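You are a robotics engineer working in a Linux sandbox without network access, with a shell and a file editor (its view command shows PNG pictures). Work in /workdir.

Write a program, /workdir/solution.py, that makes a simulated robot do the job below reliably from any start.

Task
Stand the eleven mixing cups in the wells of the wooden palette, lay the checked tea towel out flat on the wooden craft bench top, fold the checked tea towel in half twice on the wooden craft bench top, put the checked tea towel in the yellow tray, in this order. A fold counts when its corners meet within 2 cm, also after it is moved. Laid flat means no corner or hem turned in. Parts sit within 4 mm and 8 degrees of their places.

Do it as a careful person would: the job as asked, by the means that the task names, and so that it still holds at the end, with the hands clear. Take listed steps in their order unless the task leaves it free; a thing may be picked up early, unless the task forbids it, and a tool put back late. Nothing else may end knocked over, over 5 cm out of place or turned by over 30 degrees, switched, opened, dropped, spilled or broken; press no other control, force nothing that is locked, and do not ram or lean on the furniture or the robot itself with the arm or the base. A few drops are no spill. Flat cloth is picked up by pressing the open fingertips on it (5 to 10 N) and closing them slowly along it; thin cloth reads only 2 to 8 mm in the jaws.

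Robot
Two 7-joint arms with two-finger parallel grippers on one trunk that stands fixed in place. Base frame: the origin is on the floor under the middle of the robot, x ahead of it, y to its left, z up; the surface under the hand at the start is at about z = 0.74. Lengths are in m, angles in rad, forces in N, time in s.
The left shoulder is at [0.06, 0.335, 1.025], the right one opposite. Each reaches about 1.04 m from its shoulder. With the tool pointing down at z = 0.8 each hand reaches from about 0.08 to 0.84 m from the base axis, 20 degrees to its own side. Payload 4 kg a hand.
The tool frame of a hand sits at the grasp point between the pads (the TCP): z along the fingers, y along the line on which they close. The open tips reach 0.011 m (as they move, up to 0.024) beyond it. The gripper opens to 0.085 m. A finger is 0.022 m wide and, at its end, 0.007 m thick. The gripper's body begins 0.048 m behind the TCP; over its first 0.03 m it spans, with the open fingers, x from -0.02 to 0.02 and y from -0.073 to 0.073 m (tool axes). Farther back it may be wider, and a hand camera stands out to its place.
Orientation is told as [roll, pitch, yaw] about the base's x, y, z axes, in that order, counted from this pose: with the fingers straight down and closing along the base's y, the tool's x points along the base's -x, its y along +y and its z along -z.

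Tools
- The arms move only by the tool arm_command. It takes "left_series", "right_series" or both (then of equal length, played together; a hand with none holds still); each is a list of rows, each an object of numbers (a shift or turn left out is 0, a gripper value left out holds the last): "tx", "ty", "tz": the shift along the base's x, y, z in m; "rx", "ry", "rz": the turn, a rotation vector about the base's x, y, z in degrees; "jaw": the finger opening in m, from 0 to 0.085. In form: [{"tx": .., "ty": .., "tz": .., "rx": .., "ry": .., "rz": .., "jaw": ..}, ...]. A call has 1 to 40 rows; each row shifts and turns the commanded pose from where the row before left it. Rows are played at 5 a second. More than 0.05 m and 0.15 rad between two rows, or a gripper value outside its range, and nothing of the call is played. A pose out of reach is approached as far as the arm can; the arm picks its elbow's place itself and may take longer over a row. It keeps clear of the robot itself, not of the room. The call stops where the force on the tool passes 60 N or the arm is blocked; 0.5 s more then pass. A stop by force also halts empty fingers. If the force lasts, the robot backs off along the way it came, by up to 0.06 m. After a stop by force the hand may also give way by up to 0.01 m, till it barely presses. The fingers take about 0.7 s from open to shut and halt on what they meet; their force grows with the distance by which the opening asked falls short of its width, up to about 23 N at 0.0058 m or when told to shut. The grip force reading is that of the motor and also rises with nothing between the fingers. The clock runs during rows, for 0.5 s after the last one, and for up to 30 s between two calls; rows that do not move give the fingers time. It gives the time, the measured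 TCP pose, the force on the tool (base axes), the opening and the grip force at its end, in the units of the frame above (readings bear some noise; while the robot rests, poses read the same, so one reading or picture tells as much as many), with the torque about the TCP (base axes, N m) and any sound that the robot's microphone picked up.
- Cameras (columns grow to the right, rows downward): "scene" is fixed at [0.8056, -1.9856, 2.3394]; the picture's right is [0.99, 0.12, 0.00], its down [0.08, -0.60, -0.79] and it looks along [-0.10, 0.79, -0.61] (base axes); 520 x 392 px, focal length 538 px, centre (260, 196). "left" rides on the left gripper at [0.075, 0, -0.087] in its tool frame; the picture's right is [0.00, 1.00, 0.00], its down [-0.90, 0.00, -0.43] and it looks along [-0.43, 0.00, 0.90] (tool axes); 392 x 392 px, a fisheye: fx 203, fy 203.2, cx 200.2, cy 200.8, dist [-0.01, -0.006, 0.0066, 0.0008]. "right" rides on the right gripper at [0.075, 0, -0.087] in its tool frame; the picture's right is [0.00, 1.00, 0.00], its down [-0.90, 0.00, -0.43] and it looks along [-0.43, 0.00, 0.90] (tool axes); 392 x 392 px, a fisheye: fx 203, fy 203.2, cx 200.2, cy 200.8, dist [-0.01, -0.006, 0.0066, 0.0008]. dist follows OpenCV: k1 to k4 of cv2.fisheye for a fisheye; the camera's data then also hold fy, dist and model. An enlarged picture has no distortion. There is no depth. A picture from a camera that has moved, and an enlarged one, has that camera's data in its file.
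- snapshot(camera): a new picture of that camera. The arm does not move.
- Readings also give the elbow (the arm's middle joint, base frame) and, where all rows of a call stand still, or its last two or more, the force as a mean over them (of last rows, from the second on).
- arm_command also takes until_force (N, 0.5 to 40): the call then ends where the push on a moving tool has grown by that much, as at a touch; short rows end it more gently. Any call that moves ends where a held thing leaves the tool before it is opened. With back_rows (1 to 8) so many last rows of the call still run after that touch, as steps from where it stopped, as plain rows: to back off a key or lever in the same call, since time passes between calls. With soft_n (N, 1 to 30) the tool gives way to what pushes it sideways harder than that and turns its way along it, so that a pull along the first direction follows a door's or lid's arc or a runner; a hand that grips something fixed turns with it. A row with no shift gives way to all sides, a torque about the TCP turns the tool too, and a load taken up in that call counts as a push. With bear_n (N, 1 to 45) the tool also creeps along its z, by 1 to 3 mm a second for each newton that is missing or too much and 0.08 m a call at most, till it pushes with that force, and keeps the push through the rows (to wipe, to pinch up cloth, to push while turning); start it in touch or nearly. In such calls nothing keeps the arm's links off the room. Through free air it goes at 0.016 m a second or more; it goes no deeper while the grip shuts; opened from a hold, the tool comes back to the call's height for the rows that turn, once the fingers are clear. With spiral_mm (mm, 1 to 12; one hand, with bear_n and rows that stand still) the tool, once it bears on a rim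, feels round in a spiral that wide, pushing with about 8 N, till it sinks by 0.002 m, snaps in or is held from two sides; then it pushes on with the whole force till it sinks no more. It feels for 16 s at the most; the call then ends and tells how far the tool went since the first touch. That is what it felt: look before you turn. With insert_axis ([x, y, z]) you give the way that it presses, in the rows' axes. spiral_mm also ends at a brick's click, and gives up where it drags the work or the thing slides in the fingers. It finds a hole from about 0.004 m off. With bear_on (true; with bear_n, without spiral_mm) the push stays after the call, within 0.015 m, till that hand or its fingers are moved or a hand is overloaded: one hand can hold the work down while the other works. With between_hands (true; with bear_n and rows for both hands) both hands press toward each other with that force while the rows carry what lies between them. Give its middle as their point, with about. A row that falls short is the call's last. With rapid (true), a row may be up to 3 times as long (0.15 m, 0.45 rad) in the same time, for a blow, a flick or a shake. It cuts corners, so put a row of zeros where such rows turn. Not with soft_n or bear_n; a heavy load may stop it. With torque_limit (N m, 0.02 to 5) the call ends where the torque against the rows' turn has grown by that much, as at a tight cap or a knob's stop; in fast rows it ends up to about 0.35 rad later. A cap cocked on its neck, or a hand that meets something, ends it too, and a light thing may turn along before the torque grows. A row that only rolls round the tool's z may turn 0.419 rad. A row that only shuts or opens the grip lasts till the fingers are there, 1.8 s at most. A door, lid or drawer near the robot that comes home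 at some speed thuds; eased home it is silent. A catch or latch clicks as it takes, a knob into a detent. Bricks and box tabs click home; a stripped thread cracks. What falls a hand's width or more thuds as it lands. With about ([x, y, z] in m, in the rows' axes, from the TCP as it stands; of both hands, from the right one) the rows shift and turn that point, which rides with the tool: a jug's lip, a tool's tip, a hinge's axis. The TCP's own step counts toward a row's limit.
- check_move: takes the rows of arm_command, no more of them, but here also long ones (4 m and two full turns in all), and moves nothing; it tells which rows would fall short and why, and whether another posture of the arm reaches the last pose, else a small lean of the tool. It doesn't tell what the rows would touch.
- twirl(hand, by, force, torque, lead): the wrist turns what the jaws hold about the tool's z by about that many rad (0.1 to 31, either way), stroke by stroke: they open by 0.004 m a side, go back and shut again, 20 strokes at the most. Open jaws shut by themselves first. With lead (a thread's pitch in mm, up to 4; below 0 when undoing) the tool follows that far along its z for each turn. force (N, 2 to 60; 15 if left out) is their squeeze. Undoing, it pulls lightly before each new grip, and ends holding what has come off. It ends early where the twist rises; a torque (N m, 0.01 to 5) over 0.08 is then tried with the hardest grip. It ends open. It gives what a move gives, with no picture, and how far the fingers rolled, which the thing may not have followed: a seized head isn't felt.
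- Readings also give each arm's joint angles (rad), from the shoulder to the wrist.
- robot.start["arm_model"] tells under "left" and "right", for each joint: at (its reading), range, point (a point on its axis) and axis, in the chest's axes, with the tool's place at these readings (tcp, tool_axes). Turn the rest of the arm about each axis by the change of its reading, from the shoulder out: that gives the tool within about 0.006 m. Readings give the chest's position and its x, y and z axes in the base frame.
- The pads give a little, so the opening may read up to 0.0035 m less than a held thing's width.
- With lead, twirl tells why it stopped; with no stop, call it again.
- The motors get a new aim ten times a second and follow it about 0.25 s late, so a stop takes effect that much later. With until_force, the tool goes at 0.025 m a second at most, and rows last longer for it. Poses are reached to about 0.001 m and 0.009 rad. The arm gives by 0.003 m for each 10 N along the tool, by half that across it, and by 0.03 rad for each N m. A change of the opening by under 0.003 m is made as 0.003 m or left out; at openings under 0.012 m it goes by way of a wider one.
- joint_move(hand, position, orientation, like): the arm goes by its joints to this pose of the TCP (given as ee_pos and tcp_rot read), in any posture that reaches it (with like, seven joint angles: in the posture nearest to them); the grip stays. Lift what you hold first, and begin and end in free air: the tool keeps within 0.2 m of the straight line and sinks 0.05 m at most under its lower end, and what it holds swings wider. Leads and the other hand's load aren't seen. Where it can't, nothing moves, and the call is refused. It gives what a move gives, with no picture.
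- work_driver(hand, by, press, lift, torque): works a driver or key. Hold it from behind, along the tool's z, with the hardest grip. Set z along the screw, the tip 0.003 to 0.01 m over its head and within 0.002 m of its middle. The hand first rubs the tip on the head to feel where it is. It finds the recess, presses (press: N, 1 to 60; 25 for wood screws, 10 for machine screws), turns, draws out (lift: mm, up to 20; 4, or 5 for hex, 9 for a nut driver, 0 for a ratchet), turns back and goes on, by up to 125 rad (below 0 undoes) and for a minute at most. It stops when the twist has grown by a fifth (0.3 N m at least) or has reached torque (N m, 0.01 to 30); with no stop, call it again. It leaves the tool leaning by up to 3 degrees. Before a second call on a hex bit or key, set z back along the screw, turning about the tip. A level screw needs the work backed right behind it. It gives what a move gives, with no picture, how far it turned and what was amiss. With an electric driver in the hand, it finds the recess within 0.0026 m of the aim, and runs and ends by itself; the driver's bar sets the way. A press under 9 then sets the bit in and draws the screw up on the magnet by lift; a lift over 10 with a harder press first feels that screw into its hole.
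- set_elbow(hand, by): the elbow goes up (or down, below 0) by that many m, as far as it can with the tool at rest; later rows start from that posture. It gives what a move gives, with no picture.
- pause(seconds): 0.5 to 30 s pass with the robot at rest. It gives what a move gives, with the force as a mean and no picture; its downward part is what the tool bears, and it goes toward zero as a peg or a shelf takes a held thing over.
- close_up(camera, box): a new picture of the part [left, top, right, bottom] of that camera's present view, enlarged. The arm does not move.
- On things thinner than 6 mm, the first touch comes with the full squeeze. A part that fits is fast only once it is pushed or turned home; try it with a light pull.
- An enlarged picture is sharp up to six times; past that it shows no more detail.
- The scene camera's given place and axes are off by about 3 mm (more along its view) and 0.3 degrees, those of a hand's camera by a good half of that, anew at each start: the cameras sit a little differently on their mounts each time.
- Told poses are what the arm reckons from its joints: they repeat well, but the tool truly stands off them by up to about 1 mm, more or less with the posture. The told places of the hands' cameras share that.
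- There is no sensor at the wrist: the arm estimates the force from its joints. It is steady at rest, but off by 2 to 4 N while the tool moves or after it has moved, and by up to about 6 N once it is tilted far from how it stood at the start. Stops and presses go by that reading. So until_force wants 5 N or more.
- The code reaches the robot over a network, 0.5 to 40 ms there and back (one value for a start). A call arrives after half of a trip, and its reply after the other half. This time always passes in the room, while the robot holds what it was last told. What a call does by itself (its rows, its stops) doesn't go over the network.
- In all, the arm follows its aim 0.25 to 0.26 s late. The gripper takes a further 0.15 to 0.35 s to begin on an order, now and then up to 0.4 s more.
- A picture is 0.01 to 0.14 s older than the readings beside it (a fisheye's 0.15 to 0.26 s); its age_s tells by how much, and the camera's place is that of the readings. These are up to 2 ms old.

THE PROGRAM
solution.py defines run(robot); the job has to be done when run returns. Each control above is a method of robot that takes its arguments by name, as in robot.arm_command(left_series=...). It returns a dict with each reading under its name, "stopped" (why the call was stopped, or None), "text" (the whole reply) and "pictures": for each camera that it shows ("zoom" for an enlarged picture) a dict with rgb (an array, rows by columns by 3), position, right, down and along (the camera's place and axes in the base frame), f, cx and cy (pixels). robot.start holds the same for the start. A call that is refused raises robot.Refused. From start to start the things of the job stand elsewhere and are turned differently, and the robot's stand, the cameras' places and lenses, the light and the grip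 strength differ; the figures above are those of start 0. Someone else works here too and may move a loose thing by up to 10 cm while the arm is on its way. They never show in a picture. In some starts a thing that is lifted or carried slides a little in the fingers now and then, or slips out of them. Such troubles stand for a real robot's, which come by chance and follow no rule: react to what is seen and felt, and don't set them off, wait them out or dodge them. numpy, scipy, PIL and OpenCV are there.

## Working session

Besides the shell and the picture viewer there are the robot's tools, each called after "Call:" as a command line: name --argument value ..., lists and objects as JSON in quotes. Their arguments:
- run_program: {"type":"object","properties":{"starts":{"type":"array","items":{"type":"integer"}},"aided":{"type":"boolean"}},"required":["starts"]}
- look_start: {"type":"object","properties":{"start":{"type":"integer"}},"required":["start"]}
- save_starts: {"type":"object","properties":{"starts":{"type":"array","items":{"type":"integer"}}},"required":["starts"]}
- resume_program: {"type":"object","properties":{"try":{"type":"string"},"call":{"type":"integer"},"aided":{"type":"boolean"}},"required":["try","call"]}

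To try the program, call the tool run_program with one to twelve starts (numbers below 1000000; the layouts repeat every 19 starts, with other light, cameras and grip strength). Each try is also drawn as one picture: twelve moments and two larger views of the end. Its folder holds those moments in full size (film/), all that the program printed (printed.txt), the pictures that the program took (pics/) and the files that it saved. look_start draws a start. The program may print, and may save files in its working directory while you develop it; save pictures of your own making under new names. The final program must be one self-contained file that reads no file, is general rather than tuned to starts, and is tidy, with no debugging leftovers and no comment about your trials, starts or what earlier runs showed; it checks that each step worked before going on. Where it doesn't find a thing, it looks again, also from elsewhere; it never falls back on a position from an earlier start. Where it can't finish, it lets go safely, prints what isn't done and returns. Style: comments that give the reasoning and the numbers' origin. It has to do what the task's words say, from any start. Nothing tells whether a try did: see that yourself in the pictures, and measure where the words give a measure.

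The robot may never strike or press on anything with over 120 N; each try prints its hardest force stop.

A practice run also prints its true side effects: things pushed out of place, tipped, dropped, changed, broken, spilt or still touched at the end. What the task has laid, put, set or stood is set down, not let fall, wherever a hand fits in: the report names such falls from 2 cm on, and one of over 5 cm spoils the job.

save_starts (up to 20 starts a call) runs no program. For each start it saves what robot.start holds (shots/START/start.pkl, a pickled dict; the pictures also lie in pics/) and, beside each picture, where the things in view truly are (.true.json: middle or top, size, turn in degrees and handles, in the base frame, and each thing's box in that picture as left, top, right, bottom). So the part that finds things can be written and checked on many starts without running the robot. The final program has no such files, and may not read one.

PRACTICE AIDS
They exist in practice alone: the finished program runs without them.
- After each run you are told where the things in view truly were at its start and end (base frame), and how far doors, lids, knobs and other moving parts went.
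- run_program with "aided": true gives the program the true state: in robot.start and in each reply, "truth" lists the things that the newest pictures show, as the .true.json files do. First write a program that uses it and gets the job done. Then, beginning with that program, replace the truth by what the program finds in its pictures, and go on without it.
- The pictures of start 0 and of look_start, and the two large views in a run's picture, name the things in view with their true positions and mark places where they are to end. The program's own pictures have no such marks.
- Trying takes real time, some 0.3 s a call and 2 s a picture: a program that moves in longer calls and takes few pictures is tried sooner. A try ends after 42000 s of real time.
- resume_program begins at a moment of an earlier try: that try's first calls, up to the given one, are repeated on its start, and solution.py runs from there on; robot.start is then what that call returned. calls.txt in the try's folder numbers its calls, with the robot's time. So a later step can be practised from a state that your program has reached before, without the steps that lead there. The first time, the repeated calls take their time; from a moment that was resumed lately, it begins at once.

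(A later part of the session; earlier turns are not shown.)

```bash
cd /workdir && cat src/p6*.py; diff src_bak9/p8_towel_job.py src/p8_towel_job.py | head -120
```

```text
# ----------------------------------------------------------------------------------------
# Seeing the towel
#
# It measures 8 x 6 checks. A pink stripe runs along two sides of every check, and stripes
# are red where they cross. So one corner has a stripe along both its hems, the opposite
# one along neither, and the other two along one hem each.
# ----------------------------------------------------------------------------------------

CHECK, STRIPE = 0.0488, 0.0145
TOWEL_LENGTH, TOWEL_WIDTH = 8 * CHECK, 6 * CHECK
TOWEL_DIAGONAL = np.hypot(TOWEL_LENGTH, TOWEL_WIDTH)
LAYER = 0.002
CLOTH_Z = BENCH_Z + LAYER
# The pattern's misfit is 0.06 to 0.13 at a flat corner and up to 0.2 at a wavy one. Where a
# fold only looks like a corner, it is 0.22 or more.
REAL_MISFIT = 0.21


def stripe_at(distance):
    """1 on a stripe and 0 off it, at this distance from a striped hem; blurred like a picture."""
    off_middle = np.abs(wrap(distance - STRIPE / 2, period=CHECK))
    return np.clip(0.5 + (STRIPE / 2 - off_middle) / 0.004, 0.0, 1.0)


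@dataclass
class Corner:
    """A point that juts out of the towel's outline."""
    point: np.ndarray
    hems: np.ndarray  # unit vectors along its two sides
    stripes: tuple    # for each, 1 if it sets out across a stripe, and -1 if across white
    misfit: float     # how unlike a real, flat corner it looks

    @property
    def real(self):
        return self.misfit < REAL_MISFIT

    @property
    def inward(self):
        return unit(self.hems.sum(axis=0))

    def facing(self, point):
        """The same corner, with that hem first which leads towards a point."""
        order = 1 if (self.hems[0] - self.hems[1]) @ (point - self.point) > 0 else -1
        return Corner(self.point, self.hems[::order], self.stripes[::order], self.misfit)


@dataclass
class Hem:
    """A stretch of hem by which the towel can be lifted."""
    ends: tuple  # as corners that face each other; the first one is real
    length: float

    @property
    def flat(self):
        return self.ends[1].real


class TowelView(TopView):
    """A top view with the towel picked out."""

    def __init__(self, pictures, low, high, edge_x, z=CLOTH_Z):
        super().__init__(pictures, low, high, z, 0.001)
        usable = self.seen & (self.xy[..., 0] > edge_x)
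        usable &= self.brightness > np.median(self.brightness[usable]) - 0.95  # no grippers
        # Wood is no more red than yellow; the squares are by 0.8, or by 0.5 when blurred.
        squares = opened(usable & (self.redness - self.yellowness > 0.35), 2)
        if self.area(squares) < STRIPE ** 2:
            raise OutOfSight("the towel is not in sight")
        # The cloth next to the red squares shows what its colours are in this light.
        beside = usable & (cv2.dilate(squares.astype(np.uint8), disc(12)) > 0)
        beside &= ~squares
        cloth_level = np.percentile(self.yellowness[beside], 35)
        paleness = np.clip((cloth_level + 0.16 - self.yellowness) / 0.12, 0.0, 1.0)
        pale = usable & (paleness > 0.5)
        pale &= self.redness > np.percentile(self.redness[beside & pale], 15) - 0.17  # not green
        pale = opened(pale | squares, 2)
        self.cloth = ndimage.binary_fill_holes(largest_part(closed(pale, 2), squares))
        self.bare = usable & (paleness < 0.5)
        self.cover = cv2.GaussianBlur(np.float32(~self.bare | self.cloth), (0, 0), 1.5)
        # 0 for white, 1 for pink and 2 for red: the number of stripes at each place.
        white = np.percentile(self.redness[self.cloth], 25)
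        self.stripes = np.interp(self.redness - white, [0.0, 0.165, 0.8], [0, 1, 2])
        self.edge = self.outline(self.cloth)
        self.centre = self.xy[self.cloth].mean(axis=0)
        self.cut_off = self.sample(ndimage.distance_transform_edt(self.seen), self.edge) < 6

    @cached_property
    def corners(self):
        """The sharp points of the outline, those most like a real corner first."""
        edge = ndimage.gaussian_filter1d(self.edge, 2.0, axis=0, mode="wrap")
        ahead, behind = np.roll(edge, -18, axis=0) - edge, np.roll(edge, 18, axis=0) - edge
        angles = np.degrees(np.arctan2(cross(ahead.T, behind.T), (ahead * behind).sum(axis=1)))
        angles %= 360
        sharpest = angles == ndimage.minimum_filter1d(angles, 25, mode="wrap")
        sharpest &= ~self.cut_off
        found = [self.match_corner(edge[i], bearing(ahead[i]), bearing(ahead[i]) + angles[i])
                 for i in np.flatnonzero(sharpest & (angles < max(135, angles.min() + 15)))]
        if not found:
            raise OutOfSight("no tip of the towel shows")
        return sorted(found, key=lambda corner: corner.misfit)

    def shortfall(self, point):
        """How near the outline comes to a point."""
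        return np.linalg.norm(self.edge - point, axis=1).min()

    def match_pattern(self, guess, u, v, depth, phase=0.0):
        """Fit a patch of the pattern, and any bare bench beside it, near a guess. Its points
        lie u and v along the guess's hems, and `depth` inside the cloth's edge."""
        on_cloth, by_hem = depth > 0.002, (depth < 0.01) & (u + v < 0.045) & (depth.min() < 0)
        cover = np.clip(0.5 + depth[by_hem] / 0.004, 0.0, 1.0)
        pattern = stripe_at(guess.stripes[0] * (u + phase)) + stripe_at(guess.stripes[1] * v)

        def placed(fit):
            hems = direction([bearing(hem) for hem in guess.hems] + fit[2:4]).T
            return guess.point + fit[:2], hems

        def misfits(fit):
            point, hems = placed(fit)
            xy = point + (np.stack([u, v], axis=1) * (1 + fit[4:])) @ hems
            return np.concatenate([
                (self.sample(self.stripes, xy) - pattern)[on_cloth] / np.sqrt(on_cloth.sum()),
                (self.sample(self.cover, xy[by_hem]) - cover) / np.sqrt(2 * by_hem.sum() + 1),
                # Cloth shears and wrinkles a little, but hardly stretches.
                [0.4 * hems[0] @ hems[1], *fit[4:]]])

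        best = least_squares(misfits, np.zeros(6), x_scale=[0.002, 0.002, 4, 4, 0.05, 0.05],
                             max_nfev=20, ftol=1e-3)
        return Corner(*placed(best.x), guess.stripes, float(np.linalg.norm(best.fun)))

    def match_corner(self, point, first, second):
        """The kind of corner that best fits a point of the outline whose sides run at these
        bearings."""
        u, v = np.mgrid[-0.009:0.075:0.003, -0.009:0.075:0.003]
        u, v = u[u + v < 0.105], v[u + v < 0.105]
        square = direction((first + second) / 2 + np.array([-45, 45])).T
        corner = min((self.match_pattern(Corner(point, square, stripes, 0), u, v, np.minimum(u, v))
                      for stripes in itertools.product((1, -1), repeat=2)),
                     key=lambda match: match.misfit)
        # The pattern fits a corner whose very tip is turned in, but the outline stops short.
        corner.misfit += 15 * max(self.shortfall(corner.point) - 0.005, 0)
        if not corner.real:
            corner.point, corner.hems = point, direction([first, second]).T
        return corner

    def follow_hem(self, corner):
        """Follow a real corner's first hem, half a check at a time, as far as the pattern fits,
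        and yield the stretches that end beside the bare bench. If nothing lies across the hem,
        the one to the crumpled tip at its other end comes last."""
        u, v = (grid.ravel() for grid in np.mgrid[-0.058:-0.003:0.003, 0.003:0.058:0.003])
        length, stride = 1.5 * CHECK, CHECK / 2
        end = replace(corner, point=corner.point + length * corner.hems[0])
        while length < TOWEL_LENGTH - stride / 2:
            guess = replace(end, point=end.point + stride * end.hems[0])
            match = self.match_pattern(guess, u, v, v, length + stride)
            if match.misfit > 0.3 or np.linalg.norm(match.point - guess.point) > 0.008:
                break
            end, length = match, length + stride
            beside, within = [[-0.005, -0.01], [-0.03, -0.01]], [[-0.006, 0.006]]
            if end.real and self.is_bare(end.point + beside @ end.hems) \
                    and not self.is_bare(end.point + within @ end.hems):
                yield Hem((corner, replace(end, hems=end.hems * [[-1], [1]])), length)
        for tip in self.corners:
            chord = tip.point - corner.point
            distance = np.linalg.norm(chord)
            if not tip.real and length < distance < TOWEL_LENGTH + 0.02 \
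                    and chord @ corner.hems[0] > distance * np.cos(np.radians(14)):
                beside = np.linspace(corner.point, tip.point, 10) - 0.02 * corner.hems[1]
                if length > 0.6 * distance or self.is_bare(beside):
                    yield Hem((corner, tip), distance)

    @cached_property
    def box(self):
        return Rectangle.around(self.edge)

    @cached_property
    def outer_corners(self):
        """The corners nearest to those of the box: near right, far right, far left, near left."""
        points = sorted(self.box.corners, key=lambda point: bearing(point - self.box.centre))
        return [min(self.corners, key=lambda corner, point=point: np.linalg.norm(corner.point - point))
                for point in points]

    def corner_facing(self, *ways):
        """Where the outermost hems that face two ways would meet."""
        local = self.edge @ np.transpose(ways)
        near = np.linalg.norm(local - local[local.sum(axis=1).argmax()], axis=1) < 0.04
        return np.percentile(local[near], 80, axis=0) @ np.array(ways)

    @property
    def share(self):
        """How much of the towel's area it covers."""
        return self.area(self.cloth) / (TOWEL_LENGTH * TOWEL_WIDTH)

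    @property
    def is_open(self):
        """Whether no more than a small corner can be turned in."""
        return bool(self.share > 0.97)

    def is_bare(self, points):
        return self.sample(self.cover, points).mean() < 0.25

    def is_whole(self, hem):
        end = hem.ends[1]
        return hem.flat and self.is_bare(end.point + [[-0.01, 0.01], [-0.01, 0.03]] @ end.hems)

    @cached_property
    def hems(self):
        """The best first: a whole hem, else the longest; a crumpled end counts against it."""
        def merit(hem):
            quality = 1 + 2 * self.is_whole(hem) - sum(end.misfit for end in hem.ends)
            return hem.length + CHECK * hem.flat * quality

        found = [hem for corner in self.corners if corner.real for along in corner.hems
                 for hem in self.follow_hem(corner.facing(corner.point + along))]
        return sorted(found, key=merit, reverse=True)


@dataclass
class TopLayer:
    """The uppermost layer of the flat or folded towel. A place on it is counted from one of its
    corners, along the long hem and along the short one."""
    view: TowelView
    axes: np.ndarray
    stripes: np.ndarray  # as those of a corner
    size: np.ndarray

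    @classmethod
    def of_flat(cls, view):
        corner = min(view.outer_corners, key=lambda corner: corner.misfit)
        axes = view.box.axes * np.sign(view.box.axes @ (view.centre - corner.point))[:, None]
        stripes = corner.facing(corner.point + axes[0]).stripes
        return cls(view, axes, np.array(stripes), np.array([TOWEL_LENGTH, TOWEL_WIDTH]))

    def seen_in(self, view):
        """The same layer in a new view, with its corner at the near right."""
        left = view.box.leftward[0]
        return replace(self, view=view, axes=np.array([direction(bearing(left) - 90), left]))

    def find(self, place):
        """Where a place lies, by the phase of the stripes in the check around it. The outline
        alone would be misled by wrinkles, and by lower layers that stick out."""
        view = self.view
        guess = view.centre + (place - self.size / 2) @ self.axes
        local = (view.xy[view.cloth] - guess) @ self.axes.T
        weights = view.stripes[view.cloth] * (np.abs(local).max(axis=1) < CHECK / 2)
        wave = weights @ np.exp(2j * np.pi * (local + place - self.stripes * STRIPE / 2) / CHECK)
        return guess + np.angle(wave) / (2 * np.pi) * CHECK @ self.axes

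    def outline(self):
        """That of all layers, as places on this one."""
        places = np.array(list(itertools.product(
            *(np.linspace(0.04, side - 0.04, round(side / CHECK)) for side in self.size))))
        points = at_height([self.find(place) for place in places], 1)
        return at_height(self.view.edge, 1) @ np.linalg.lstsq(points, places, rcond=None)[0]

    def corner_gap(self):
        """How far apart the four corners of the twice folded towel lie. A longer layer shows in
        the outline. The lowest one may be shorter and hidden, but its corner is the mirror
        image of the top one in the second fold."""
        u, v = self.outline().T
        # A corner ends 1 to 2 mm short of where its hems would meet.
        top, longest = 0.0015 + np.array([(0, 0), (u[v < 0.04].min(), v[u < 0.04].min())])
        on_fold = (v > 0.75 * self.size[1]) & (u > 0.015) & (u < 0.15)
        slope, width = np.polyfit(u[on_fold], v[on_fold], 1)
        mirrored = -slope * TOWEL_WIDTH, 2 * width - TOWEL_WIDTH + 0.01  # the loop takes up 1 cm
        lowest = np.clip(mirrored, longest, (max(u.max() - self.size[0], longest[0]), np.inf))
        log('  layers', (np.array([top, longest, lowest]) * 1000).round().tolist())  # DEV
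        return max(np.linalg.norm(a - b) for a, b in itertools.combinations((top, longest, lowest), 2))

    def fills_its_size(self):
        """Layers that miss each other by 2 cm make the towel 1 cm larger if they lie in line,
        and widen the box around it if they lie askew."""
        view = self.view
        sides = np.sqrt(12 * np.linalg.eigvalsh(np.cov(view.xy[view.cloth].T)))  # of a rectangle
        body, box = sides - sorted(self.size), np.sort(view.box.size) - sorted(self.size)
        dev_gap(view, body, box)  # DEV
        return np.abs(body).max() < 0.009 and box.max() < 0.017
6a7,8
> HANG_Y = -0.10    # further right, raised hands cannot stand one behind the other
> PLEAT_HEIGHT = 0.4 * PLEAT_OPENING
216,220c218,227
< def fold(hands, ends, opening, half, end, way, tilt):
<     """Lift the towel by its centre line, so that its halves hang against each other, and lay
<     them down together, with the hands going along a way to `end`. No hem is touched, and the
<     pinched ridge becomes the fold. Returns where the towel then lies, and how far it was turned."""
<     line, hanging = np.mean(ends, axis=0), half - 0.4 * opening
---
> def fold_once(hands, sheet):
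>     """Lift the towel by the centre line across its length, so that the halves hang against each
>     other, and lay them down together: no hem is touched, and the pinched ridge becomes the fold.
>     The strip comes to lie from left to right, straight before the robot, where both arms reach
>     all of it."""
>     inset, tilt, way = 0.04, 20, direction(0)
>     ends = np.array([sheet.find((TOWEL_LENGTH / 2, across)) for across in (inset, TOWEL_WIDTH - inset)])
>     line, hanging = ends.mean(axis=0), TOWEL_LENGTH / 2 - PLEAT_HEIGHT
>     end = np.array([max(hands.lane.edge_x + 0.025, 0.37) + hanging,
>                     max(hands.lane.right_y + TOWEL_WIDTH / 2 + 0.05, -0.025)])
221a229
>     log('== fold 1', round(sheet.view.box.angle), (1000 * (ends - sheet.view.box.centre) @ sheet.axes[0]).round())  # DEV
227,228c235,236
<         (end - 0.05 * way, 0.03), (end - 0.03 * way, 0.018), (end, 0.018))]
<     ridge = hands.plan_ridge(ends, opening, way, lifting + laying)
---
>         (end - 0.05 * way, 0.03), (end - 0.025 * way, 0.012), (end, 0.006))]
>     ridge = hands.plan_ridge(ends, PLEAT_OPENING, way, lifting + laying, 1)
230,247c238,240
<     for h in HANDS * (half < 0.16): hand_shot(hands.arms, h, 'pleat', (120, 130, 280, 290))  # DEV
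<     hands.carry(ridge, lifting)
<     scene_shot(hands.arms, at_height(start, BENCH_Z + half / 2), 0.18); hand_shot(hands.arms, 'right', 'held', (70, 60, 330, 320))  # DEV
<     hands.carry(ridge, laying)
<     hand_shot(hands.arms, 'right', 'laid', (70, 60, 330, 320))  # DEV
<     hands.leave(ridge)
<     return end - (hanging - half / 2) * way, ridge.turn
< 
< 
< def fold_once(hands, sheet):
<     """Across its length, so that the strip is wide enough for two hands again. It comes to lie
<     from left to right, close before the robot, where both arms reach all of it."""
<     lane = hands.lane
<     ends = np.array([sheet.find((TOWEL_LENGTH / 2, across)) for across in (0.04, TOWEL_WIDTH - 0.04)])
<     end = np.array([max(lane.edge_x + 0.02, 0.35) + TOWEL_LENGTH / 2 - 0.012,
<                     max(lane.right_y + 0.035 + TOWEL_WIDTH / 2, -0.04)])
<     log('== fold 1', round(sheet.view.box.angle), (1000 * (ends - sheet.view.box.centre) @ sheet.axes[0]).round())  # DEV
<     middle, turn = fold(hands, ends, PLEAT_OPENING, TOWEL_LENGTH / 2, end, direction(0), 20)
---
>     hands.carry(ridge.paths(lifting))
>     hands.carry(ridge.paths(laying))
>     hands.leave(way)
249c242
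<     senses = [np.sign(direction(bearing(axis) + turn).sum()) for axis in sheet.axes]
---
>     senses = [np.sign(direction(bearing(axis) + ridge.turn).sum()) for axis in sheet.axes]
251c244
<     return strip.seen_in(hands.look(middle, 0.35, CLOTH_Z + LAYER))
---
>     return strip.seen_in(hands.look(end - (hanging - TOWEL_LENGTH / 4) * way, 0.35, CLOTH_Z + LAYER))
255,259c248,286
<     """Towards the tray. It takes a wide pinch to get hold of the lower layer too."""
<     ends = np.array([strip.find((along, TOWEL_WIDTH / 2)) for along in (0.03, TOWEL_LENGTH / 2 - 0.035)])
<     end = np.array([ends[:, 0].mean(), max(hands.lane.right_y + 0.235, -0.08)])
<     log('== fold 2', (1000 * (ends - strip.view.box.centre) @ strip.axes.T).round().tolist())  # DEV
<     middle, _ = fold(hands, ends, 0.072, TOWEL_WIDTH / 2, end, direction(90), 25)
---
>     """Hang the strip by its right end, lay its tail towards the left and bring that end back on
>     to it, so that the fold faces the tray. The gripped half thus keeps the same side up: turned
>     over, the grips' creases would make its corners stand up."""
>     (away, left), opening, reach = strip.axes, 0.05, dev_choice('reach')
>     corners = np.array([strip.view.corner_facing(out, -left) for out in (-away, away)])
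>     pins = corners + np.outer([dev_choice('inset2'), -0.03], away) + reach * left
>     log('== fold 2', corners, pins)  # DEV
>     # A pinch from above would squeeze the lower layer out. So the inner fingers pin both layers,
>     # and the outer ones start on the bare bench and sweep both hems up against them. That works
>     # only upright, but at the far end the layers are joined, and that hand leans to make room.
>     grips = [Grip(hand, pin - opening / 2 * left, away, left, opening,
>                   heading=bearing(away) + turn, lean=lean, step=0.0015)
>              for hand, pin, turn, lean in zip(HANDS, pins, (-180, 0), (0, -10))]
> 
>     def paths(points, *stations):
>         """Through (leftward shift, height). High up, the near hand leans clear of the far arm."""
>         return {grip.hand: [replace(grip, point=point + shift * left, opening=0.0, step=0.0,
>                                     lean=grip.lean or -90 * height).pose(height)
>                             for shift, height in stations] for grip, point in zip(grips, points)}
> 
>     hanging, half = TOWEL_WIDTH - reach, TOWEL_WIDTH / 2 - reach
>     start = pins + (HANG_Y - pins[0, 1]) * left
>     lifting = paths(start, (0.0, 0.1), (0.0, hanging + 0.025))
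>     laying = paths(start, (0.02, hanging + 0.004), (0.08, hanging - 0.03), (0.25, half), (0.18, half - 0.01))
>     if not hands.can_pinch(grips, {hand: lifting[hand] + laying[hand] for hand in HANDS}):
>         raise Trouble("the two hands find no room on the strip")
>     hands.pinch(grips)
>     hands.carry(lifting)
>     both_shots(hands.arms, 'hang')  # DEV
>     hands.carry(laying)
>     tail = np.array([hands.glance(hand, spot).corner_facing(out, -left)
>                      for hand, spot, out in zip(HANDS, start + 0.05 * left, (-away, away))])
>     moved = (tail - corners) @ strip.axes.T
>     moved[1, 0] = moved[0, 0]  # the hands keep their distance
>     log('tail', tail, moved)  # DEV
>     hands.carry(paths(pins + moved @ strip.axes, (0.035, 0.055), (0.0, 0.014)))
>     both_shots(hands.arms, 'over')  # DEV
>     hands.let_go(HANDS)
>     hands.arms.settle(); both_shots(hands.arms, 'left')  # DEV
261c288
<     return packet.seen_in(hands.look(middle, 0.3, CLOTH_Z + 3 * LAYER))
---
>     return packet.seen_in(hands.look(tail.mean(axis=0) + TOWEL_WIDTH / 4 * left, 0.3, CLOTH_Z + 3 * LAYER))
285c312
<     ridge = hands.plan_ridge(ends, opening, way, taking + drawing)
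---
>     ridge = hands.plan_ridge(ends, opening, way, taking + drawing, -1)
287,289c314,316
<     hands.carry(ridge, drawing[:3]); hand_shot(hands.arms, 'left', 'over', (70, 100, 330, 360)); drawing = drawing[3:]  # DEV
<     hands.carry(ridge, drawing)
<     hands.leave(ridge)
---
>     hands.carry(ridge.paths(drawing[:3])); hand_shot(hands.arms, 'left', 'over', (70, 100, 330, 360)); drawing = drawing[3:]  # DEV
>     hands.carry(ridge.paths(drawing))
```

```bash
cd /workdir && ls runs | tail -22 | tr '\n' ' '; echo; cat dev/l654.sh; cat dev/y10.py; ls runs/050_start654 runs/050_start654/pics | tr '\n' ' '; echo; tail -25 runs/050_start654/log.txt | cut -c1-260; sed -n '/^def fold_again/,/^def put_in_tray/p' src_bak13/p8_towel_job.py; sed -n '/def iron/,/^    def [a-hj-z]/p' src_bak13/p7_towel_hands.py
```

```text
036_start658 036_start659 036_start661 036_start662 036_start663 037_start658 038_start658 039_start658 040_start658 041_start654 042_start654 043_start654 044_start654 045_start654 046_start654 047_start654 048_start654 049_start1 050_start654 051_start654 052_start654 053_start654 
cd /workdir; d=$(ls -d runs/*_start654 | tail -1); date; grep -v "\] look\| tips " $d/log.txt | sed 's/array//g' | cut -c1-230; python3 dev/flow.py ${1:-0.6} $d/v*.jpg
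# resume experiments on 036_start654 call 324 (flat towel; edge 0.35, wall near)
def setup(robot):
    global _T0
    _T0=_time.time()
    eyes=Eyes(Arms(robot)); arms=eyes.arms
    eyes.cast={'right':np.array([0.0526,0.0479]),'left':np.array([0.075,0.0863])}
    for h in HANDS: arms.resync(h,-45*SIDE[h]); eyes.snapshot(h)
    job=TowelJob.__new__(TowelJob); job.eyes=eyes; job.done=set()
    job.lane=Lane(0.3494,-0.3435,Rectangle(np.array([0.6143,0.2807]),0,TRAY_SIZE)); job.hands=ClothHands(eyes,job.lane)
    job.tray_home=Rectangle(np.array([0.6142,0.081]),-29.4,TRAY_SIZE); job.tray_aside=job.lane.tray
    DEV['arms']=arms
    return job
def run(robot):
    import traceback
    try: experiment(setup(robot))
    except Exception: log('CRASH',traceback.format_exc()[-700:])
def experiment(job):
    strip=fold_once(job.hands,TopLayer.of_flat(job.hands.look())); log(strip.fills_its_size(),strip.stripes,job.hands.held)
    packet=fold_again(job.hands,strip); job.may_start_afresh=lambda:False; job.check_folds(packet)
runs/050_start654: calls.txt d001_towel.pkl d002_towel.pkl d011_towel.pkl d012_towel.pkl d016_towel.pkl d017_towel.pkl film film.png log.txt pics printed.txt solution.py v001_towel_9.jpg v002_towel_26.jpg v003_shut_31.jpg v004_shut_32.jpg v005_over_35.jpg v006_over_36.jpg v007_left_39.jpg v008_left_40.jpg v009_up_45.jpg v010_up_46.jpg v011_towel_56.jpg v012_towel_79.jpg v013_in_83.jpg v014_shut_87.jpg v015_over_89.jpg v016_towel_101.jpg v017_towel_124.jpg  runs/050_start654/pics: 367_zoom.json 367_zoom.png 368_left.json 368_left.png 369_right.json 369_right.png 372_right.json 372_right.png 373_zoom.json 373_zoom.png 374_zoom.json 374_zoom.png 375_zoom.json 375_zoom.png 376_zoom.json 376_zoom.png 390_right.json 390_right.png 391_zoom.json 391_zoom.png 392_zoom.json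 392_zoom.png 393_zoom.json 393_zoom.png 394_zoom.json 394_zoom.png 400_zoom.json 400_zoom.png 401_zoom.json 401_zoom.png 404_zoom.json 404_zoom.png 405_zoom.json 405_zoom.png 408_zoom.json 408_zoom.png 409_zoom.json 409_zoom.png 414_zoom.json 414_zoom.png 415_zoom.json 415_zoom.png 421_right.json 421_right.png 422_zoom.json 422_zoom.png 423_zoom.json 423_zoom.png 424_zoom.json 424_zoom.png 425_zoom.json 425_zoom.png 430_left.json 430_left.png 433_left.json 433_left.png 442_left.json 442_left.png 445_right.json 445_right.png 446_zoom.json 446_zoom.png 447_zoom.json 447_zoom.png 448_zoom.json 448_zoom.png 449_zoom.json 449_zoom.png 454_zoom.json 454_zoom.png 458_zoom.json 458_zoom.png 460_zoom.json 460_zoom.png 469_left.json 469_left.png 470_zoom.json 470_zoom.png 471_zoom.json 471_zoom.png 472_zoom.json 472_zoom.png 473_zoom.json 473_zoom.png 477_left.json 477_left.png 480_left.json 480_left.png 490_left.json 490_left.png 493_left.json 493_left.png 494_zoom.json 494_zoom.png 495_zoom.json 495_zoom.png 496_zoom.json 496_zoom.png 497_zoom.json 497_zoom.png 
[87 533s 859r] clamped [(0.0052, array([-0.2,  0.9,  0.6])), (0.0052, array([-1.6,  1.7,  3.3]))]
[87 533s 859r]   TRUE shut [[0.376, -0.149, 0.761], [0.388, -0.135, 0.768], [0.377, -0.182, 0.741], [0.377, -0.17, 0.745]] 0.25 0.77
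[88 538s 913r]   tips [array([0.5329, 0.1486, 0.7893]), array([0.4035, 0.1488, 0.7915])] [0.0044, 0.0048]
[88 538s 913r]   TRUE carried [[0.368, 0.093, 0.764], [0.379, 0.102, 0.773], [0.366, 0.065, 0.76], [0.367, 0.074, 0.756]] 0.17 0.815
[90 539s 935r]   tips [array([0.5347, 0.2263, 0.7606]), array([0.4051, 0.2284, 0.7629])] [0.0036, 0.0048]
[90 539s 935r]   TRUE carried [[0.371, 0.148, 0.764], [0.383, 0.156, 0.774], [0.369, 0.114, 0.745], [0.37, 0.127, 0.749]] 0.22 0.785
[92 544s 976r]   elbow left [-0.02   -0.0961 -0.0173]
[93 546s 979r]   elbow right [ 0.1077 -0.0457 -0.0357]
[101 553s 992r] look [([0.57, 0.252], 1, 0.32), ([0.378, 0.266], 0, 0.33)] hems []
[101 553s 992r]   TRUE  [[0.371, 0.148, 0.765], [0.383, 0.156, 0.774], [0.37, 0.115, 0.745], [0.371, 0.128, 0.749]] 0.26 0.776
[101 553s 992r] in tray by -0.017
[101 553s 992r]   layers [[2.0, 2.0], [-2.0, -28.0], [-2.0, -17.0]]
[101 553s 992r] RESULT est 30.1
[101 553s 992r] RESULT [14. 26. 52.] share 0.25 body [ 1. -2.] box [5. 2.]
[101 553s 992r]   layers [[2.0, 2.0], [-2.0, -28.0], [-2.0, -17.0]]
[105 559s 1003r] yellow tray Rectangle(centre=array([0.4663, 0.1742]), angle=0.0, size=(0.27149993896484376, 0.21299995422363283))
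[108 562s 1010r] follow tray [ 0.0012 -0.0008  0.0025]
[117 573s 1052r] yellow tray Rectangle(centre=array([0.6172, 0.0833]), angle=-28.995960235595703, size=(0.2657630615234375, 0.21538618469238283))
[124 577s 1066r] look [([0.743, 0.102], 1, 0.31), ([0.582, 0.208], 0, 0.34)] hems []
[124 577s 1066r]   TRUE  [[0.52, 0.108, 0.765], [0.534, 0.111, 0.774], [0.502, 0.079, 0.745], [0.509, 0.09, 0.749]] 0.26 0.775
[124 577s 1066r] in tray by -0.0164
[124 577s 1066r]   layers [[2.0, 2.0], [-2.0, 4.0], [0.0, 4.0]]
[124 577s 1066r] RESULT est 4.1
[124 577s 1066r] RESULT [14. 26. 54.] share 0.251 body [ 2. -1.] box [5. 2.]
[124 577s 1066r]   layers [[2.0, 2.0], [-2.0, 4.0], [0.0, 4.0]]
def fold_again(hands, strip):
    """Carry the strip's left end over on to its right end, so that the fold faces the tray. A
    pinch from above would shift one layer against the other. So the inner fingers pin both, and
    the outer ones start on the bare bench and sweep both hems up against them."""
    view, (away, left) = strip.view, strip.axes
    u, v = strip.axes @ (view.edge - view.centre).T
    reach, opening = dev_choice('reach'), 0.05
    pins, goals = [], []
    for place in np.percentile(u, [90, 10]) + [-0.03, dev_choice('inset2')]:
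        # Where one layer sticks out at one end, it falls short at the other.
        right_end, left_end = np.percentile(v[np.abs(u - place) < 0.012], [15, 85])
        pin = min(right_end + TOWEL_WIDTH, left_end) - reach
        pins.append(view.centre + place * away + pin * left)
        goals.append(view.centre + place * away + (right_end + left_end - pin + 0.007) * left)
    start, end = np.mean(pins, axis=0), np.mean(goals, axis=0)
    log('== fold 2', pins, goals)  # DEV
    # On a triangular path the lifted half hangs slack, and does not pull at the other.
    stations = [(start + share * (end - start), height, 0, share) for share, height in (
        (0.15, 0.05), (0.5, 0.11), (0.85, 0.055), (1.0, 0.012))]
    ridge = hands.plan_ridge(pins + opening / 2 * left, opening, -left, stations, -1, dev_choice('step'))
    hands.pinch(ridge.grips)
    hands.carry(ridge, stations)
    both_shots(hands.arms, 'over')  # DEV
    hands.leave(-left, 0.0)
    both_shots(hands.arms, 'left')  # DEV
    outward = [unit(grip.point - ridge.middle) for grip in ridge.grips]
    corners = [view.centre + out * (TOWEL_LENGTH / 4 - 0.01) + np.percentile(v, 5) * left for out in outward]
    hands.iron([replace(grip, point=corner + 0.045 * left, opening=0.0, step=0.0, travel=-0.04 * left)
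                for grip, corner in zip(ridge.grips, corners)])
    packet = replace(strip, stripes=-strip.stripes, size=strip.size / (1, 2))
    return packet.seen_in(hands.look(view.centre - TOWEL_WIDTH / 4 * left, 0.3, CLOTH_Z + 3 * LAYER))


def put_in_tray(hands, view):
    def iron(self, grips):
        arms, hands = self.arms, [grip.hand for grip in grips]
        arms.move({grip.hand: grip.pose(0.06) for grip in grips}, jaw=0.0)
        arms.move({grip.hand: [grip.pose(0.025), grip.pose(0.011), shifted(grip.pose(0.009), *grip.travel)]
                   for grip in grips}, step=0.01)
        arms.shift(hands, z=0.03); arms.settle(); both_shots(arms, 'up'); arms.shift(hands, z=-0.03, step=0.01)  # DEV
        arms.set_jaws(hands, *[0] * 5, bear_n=8)
        arms.shift(hands, z=0.08)

    def gather(self, grips, gap):
```

```bash
cd /workdir && python3 dev/strips.py 036 2>&1 | tail -24; python3 dev/layers.py 036 2>&1 | tail -22
```

```text
036/648 425 face -1 longy lean [20, 0] off  -1   2 w 1.9 2.4 | flat  -4  -4 | hang  14  11 dz   0  10 | laid  12   7 du  -3   0 top 1
036/649 341 face -1 longy lean [0, -10] off  -1  -4 w 1.9 1.9 | flat   1   0 | hang   0   6 dz  -5  -5 | laid   2  10 du  -2  -2 top -1
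036/653 403 face -1 longy lean [0, 0] off   1  -1 w 2.0 2.0 | flat   2   1 | hang  -0  14 dz  -2  -3 | laid  -5   2 du   1   1 top -1
036/653 630 face -1 longy lean [0, 0] off   4   1 w 2.0 2.0 | flat  -3   0 | hang  -1   5 dz   9   3 | laid   1  -2 du   7  -1 top 1
036/654 324 face -1 longy lean [10, -10] off   3  -1 w 3.2 2.0 | flat   8   6 | hang  12   5 dz  -1  -5 | laid   8  12 du  -1   0 top -1
036/654 550 face  1 longy lean [10, -10] off  -1  -2 w 3.2 4.4 | flat   2   7 | hang   1   3 dz   6   3 | laid   3  -2 du   0  -3 top 1
036/656 337 face -1 longy lean [10, -10] off  -1  -2 w 2.0 2.0 | flat  -2   1 | hang   4  13 dz  -7  -2 | laid   2   8 du  -4   2 top -1
036/656 465 face  1 longx lean [0, 0] off  -1  -1 w 2.0 2.0 | flat   5  11 | hang  11  15 dz  -1   5 | laid   9   8 du  -5   0 top 1
036/656 606 face  1 longy lean [20, 0] off   3   1 w 2.0 2.0 | flat   2  16 | hang   3  21 dz  -4  -2 | laid  -1   9 du  -2   2 top -1
036/657 322 face -1 longy lean [10, 0] off   1  -1 w 4.0 2.0 | flat  -3  -2 | hang   4   1 dz   1  -6 | laid  -3   2 du   5  -3 top -1
036/657 639 face -1 longy lean [10, 0] off   2  -0 w 2.0 2.0 | flat   2   8 | hang   6  16 dz   2   2 | laid   7   7 du  -2   0 top 1
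036/658 381 face -1 longy lean [0, 0] off  -0  -2 w 2.0 2.0 | flat   0  -2 | hang  -2   2 dz   4   3 | laid  -1  -1 du   0  -2 top 1
036/658 554 face -1 longx lean [0, 0] off   3   3 w 3.2 2.4 | flat  -1   8 | hang   6  12 dz   3   2 | laid   5   6 du   0   0 top 1
036/659 314 face -1 longy lean [0, 0] off  -0  -1 w 1.9 1.9 | flat  -0  -9 | hang  -2  -5 dz   3   2 | laid   0  -2 du  -8  -5 top 1
036/661 466 face -1 longy lean [10, -10] off   1  -0 w 1.9 1.9 | flat  -2  -8 | hang  -5  -2 dz  -4  -4 | laid  -1  -0 du  -1  -1 top -1
036/662 323 face -1 longy lean [0, 0] off  -0  -1 w 2.0 2.0 | flat  -5  -4 | hang  -6   2 dz   4   3 | laid  -0  -0 du  -5  -4 top 1
036/662 618 face -1 longy lean [0, 0] off   2   0 w 2.0 2.0 | flat   7   4 | hang   7   6 dz   5   6 | laid   8   1 du  -5  -6 top 1
036/663 427 face  1 longy lean [0, 0] off   4  -0 w 2.0 2.0 | flat  -2   5 | hang  -6   4 dz   6   2 | laid  -1  -2 du  -2  -8 top 1
036/663 642 face -1 longy lean [0, 0] off   1  -3 w 2.0 2.9 | flat   9  18 | hang   8  14 dz   4   0 | laid   7  19 du  -7 -18 top 1
036/648 446 g 31 w 5.1/3.5 2.7/3.5 2.7/3.5 F  8/10 | hang dz -20  -8  -4 | v -10   5  18 | u   3  -4 -11
036/649 360 g 16 w 6.5/5.3 3.2/4.3 3.2/4.3 F  8/12 | hang dz -17 -11  -9 | v  -9   3   7 | u  -3  -6  -6
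036/653 422 g 30 w 2.8/5.6 2.8/2.8 2.8/2.8 F  9/ 9 | hang dz  -7 -39  -6 | v  -5  12  15 | u  -2  22  -8
036/653 649 g 99 w 4.8/8.7 2.8/8.1 2.8/2.5 F  8/ 9 | hang dz -39 -33 -12 | v -36  35  -3 | u  50  93   6
036/654 344 g 35 w 4.4/4.4 4.0/4.4 4.0/4.4 F 10/ 9 | hang dz -24  -7  -6 | v -19   6  14 | u   3  -4  -9
036/654 570 g 23 w 4.0/5.2 4.0/4.8 4.0/4.8 F  9/10 | hang dz  -8 -12  -4 | v  -3   0  19 | u   3   3  -1
036/656 357 g 33 w 3.2/7.7 3.2/4.1 3.2/4.1 F  8/ 9 | hang dz  19  18  18 | v  16  32  22 | u  -6  -8  -9
036/656 484 g 34 w 4.4/6.0 4.4/3.2 4.4/3.2 F 10/ 8 | hang dz -14 -21  -3 | v  -9 -11  20 | u  13  12  -1
036/656 628 g 23 w 6.5/7.1 4.4/4.1 4.1/4.1 F  9/ 9 | hang dz -13 -19  -8 | v  -7 -10  12 | u   2   5   0
036/657 341 g 14 w 5.6/7.2 3.6/4.4 3.2/4.4 F  9/ 9 | hang dz  -7  -8  -5 | v   1   3  12 | u  -2   2  -3
036/657 658 g 47 w 6.4/3.2 3.2/3.2 3.2/3.2 F  9/10 | hang dz -33  -3  -4 | v -31   4  14 | u   9   2  -6
036/658 400 g 28 w 4.8/4.0 3.2/3.6 3.2/3.6 F  9/10 | hang dz  -3 -21  -8 | v   4 -12  13 | u  -1   9  -3
036/658 573 g 29 w 5.2/3.6 4.8/3.6 4.8/3.6 F  9/10 | hang dz -17  -9  -6 | v -12  -1  14 | u   5   7  -7
036/659 333 g 24 w 8.0/7.6 7.6/5.7 7.6/5.7 F  9/10 | hang dz  -1 -13   5 | v   0 -10  13 | u   6   2  -5
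036/661 486 g 17 w 3.2/6.1 3.2/3.5 3.2/3.5 F  9/ 8 | hang dz -19 -21 -19 | v -16 -13  -5 | u   5   1   0
036/662 342 g 30 w 4.8/7.2 3.2/4.0 3.2/3.6 F  9/ 9 | hang dz  -4 -35  -2 | v  -1   0  16 | u   5  16  -9
036/662 637 g 32 w 5.6/5.6 3.6/3.6 3.6/3.6 F  8/ 8 | hang dz -23  -7  -8 | v -14   5  13 | u   9  -1  -9
036/663 446 g 25 w 4.8/3.6 4.8/3.6 4.8/3.6 F  9/ 8 | hang dz   9  -3 -17 | v   5  14  -9 | u -13  -8   2
036/663 661 g 30 w 4.4/4.8 4.4/3.6 4.0/3.6 F  9/ 9 | hang dz -20   2  -8 | v -13   7  13 | u   5  -3 -10
```

```bash
cd /workdir && python3 dev/flow.py 0.75 runs/050_start654/v00[3-9]*.jpg runs/050_start654/v010*.jpg / $(ls runs/044_start654/v*.jpg | tail -7); grep -h "TRUE\|pinched\|lifted" runs/050_start654/log.txt | sed 's/array//g' | cut -c1-200 | head -16;  grep -h "TRUE\|pinched\|lifted" runs/044_start654/log.txt | sed 's/array//g' | cut -c1-200 | tail -6; for r in 051 052; do echo $r; grep -h "TRUE\|RESULT" runs/${r}_start654/log.txt | cut -c1-200 | tail -7; done
```

```text
(1083, 1776, 3)
[9 413s 13r]   TRUE  [[0.399, -0.301, 0.741], [0.398, 0.086, 0.741], [0.689, 0.096, 0.749], [0.692, -0.298, 0.743]] 0.97 0.749
[14 430s 156r] pinched [('left', ([ 0.4403, -0.1068]), 0.0024, ([1.2, 0.6, 8.8]), 0.7665), ('right', ([ 0.6529, -0.1042]), 0.004, ([-1.4, -0.1, 10.3]), 0.7655)]
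[15 431s 172r]   lifted [0.0024, 0.0024]
[16 439s 277r]   TRUE carried [[0.269, 0.118, 0.774], [0.268, 0.103, 0.772], [0.268, -0.169, 0.77], [0.248, -0.157, 0.776]] 0.1 0.969
[17 443s 327r]   TRUE carried [[0.372, 0.127, 0.741], [0.372, 0.118, 0.741], [0.372, -0.178, 0.741], [0.373, -0.166, 0.746]] 0.5 0.762
[26 454s 371r]   TRUE  [[0.373, 0.127, 0.741], [0.373, 0.119, 0.741], [0.372, -0.177, 0.741], [0.373, -0.165, 0.746]] 0.51 0.753
[30 464s 463r] pinched [('left', ([0.4181, 0.1078]), 0.0052, ([1.6, 2.9, 9.5]), 0.7657), ('right', ([0.5355, 0.1098]), 0.0032, ([-4.9,  3.2, 10. ]), 0.768)]
[32 464s 467r]   TRUE shut [[0.387, 0.096, 0.765], [0.389, 0.106, 0.743], [0.377, -0.175, 0.741], [0.378, -0.163, 0.746]] 0.45 0.765
[33 465s 488r]   lifted [0.0048, 0.0032]
[34 469s 540r]   TRUE carried [[0.381, -0.119, 0.776], [0.392, -0.106, 0.755], [0.377, -0.176, 0.741], [0.377, -0.164, 0.746]] 0.26 0.776
[36 469s 543r]   TRUE over [[0.381, -0.119, 0.776], [0.391, -0.106, 0.755], [0.377, -0.176, 0.741], [0.377, -0.164, 0.746]] 0.26 0.776
[40 473s 589r]   TRUE left [[0.379, -0.14, 0.768], [0.395, -0.124, 0.772], [0.377, -0.176, 0.741], [0.377, -0.164, 0.745]] 0.26 0.772
[46 479s 619r]   TRUE up [[0.377, -0.148, 0.758], [0.387, -0.14, 0.768], [0.377, -0.177, 0.741], [0.377, -0.165, 0.745]] 0.26 0.772
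[56 488s 659r]   TRUE  [[0.376, -0.148, 0.758], [0.387, -0.14, 0.768], [0.377, -0.176, 0.741], [0.377, -0.165, 0.745]] 0.26 0.77
[79 516s 726r]   TRUE  [[0.376, -0.148, 0.758], [0.387, -0.14, 0.768], [0.377, -0.176, 0.741], [0.377, -0.165, 0.745]] 0.26 0.77
[83 524s 756r]   TRUE in [[0.377, -0.148, 0.758], [0.387, -0.14, 0.768], [0.377, -0.176, 0.741], [0.377, -0.165, 0.745]] 0.25 0.77
[34 470s 352r]   TRUE carried [[0.378, -0.014, 0.85], [0.39, 0.0, 0.844], [0.374, -0.172, 0.741], [0.376, -0.16, 0.745]] 0.29 0.871
[36 470s 354r]   TRUE top [[0.378, -0.014, 0.85], [0.39, 0.0, 0.844], [0.374, -0.172, 0.741], [0.376, -0.16, 0.745]] 0.29 0.871
[37 472s 379r]   TRUE carried [[0.386, -0.123, 0.76], [0.402, -0.112, 0.764], [0.374, -0.171, 0.741], [0.376, -0.161, 0.747]] 0.25 0.775
[39 472s 382r]   TRUE over [[0.386, -0.123, 0.76], [0.402, -0.112, 0.764], [0.374, -0.171, 0.741], [0.376, -0.161, 0.747]] 0.25 0.775
[42 473s 398r]   TRUE opened [[0.377, -0.134, 0.772], [0.408, -0.107, 0.758], [0.375, -0.171, 0.741], [0.376, -0.161, 0.746]] 0.26 0.772
[50 481s 429r]   TRUE  [[0.372, -0.17, 0.757], [0.377, -0.158, 0.756], [0.375, -0.172, 0.741], [0.376, -0.162, 0.744]] 0.26 0.761
051
[9 413s 17r]   TRUE  [[0.399, -0.301, 0.741], [0.398, 0.086, 0.741], [0.689, 0.096, 0.749], [0.692, -0.298, 0.743]] 0.97 0.749
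[16 438s 390r]   TRUE carried [[0.27, 0.117, 0.774], [0.27, 0.101, 0.773], [0.273, -0.167, 0.77], [0.248, -0.158, 0.777]] 0.1 0.97
[17 442s 473r]   TRUE carried [[0.373, 0.126, 0.742], [0.372, 0.118, 0.741], [0.377, -0.179, 0.741], [0.377, -0.167, 0.746]] 0.48 0.763
[26 452s 515r]   TRUE  [[0.372, 0.126, 0.742], [0.372, 0.118, 0.741], [0.377, -0.179, 0.741], [0.376, -0.167, 0.746]] 0.51 0.754
[26 452s 515r] RESULT [ 8. 13.] share 0.507 body [1. 3.] box [2. 8.]
052
```

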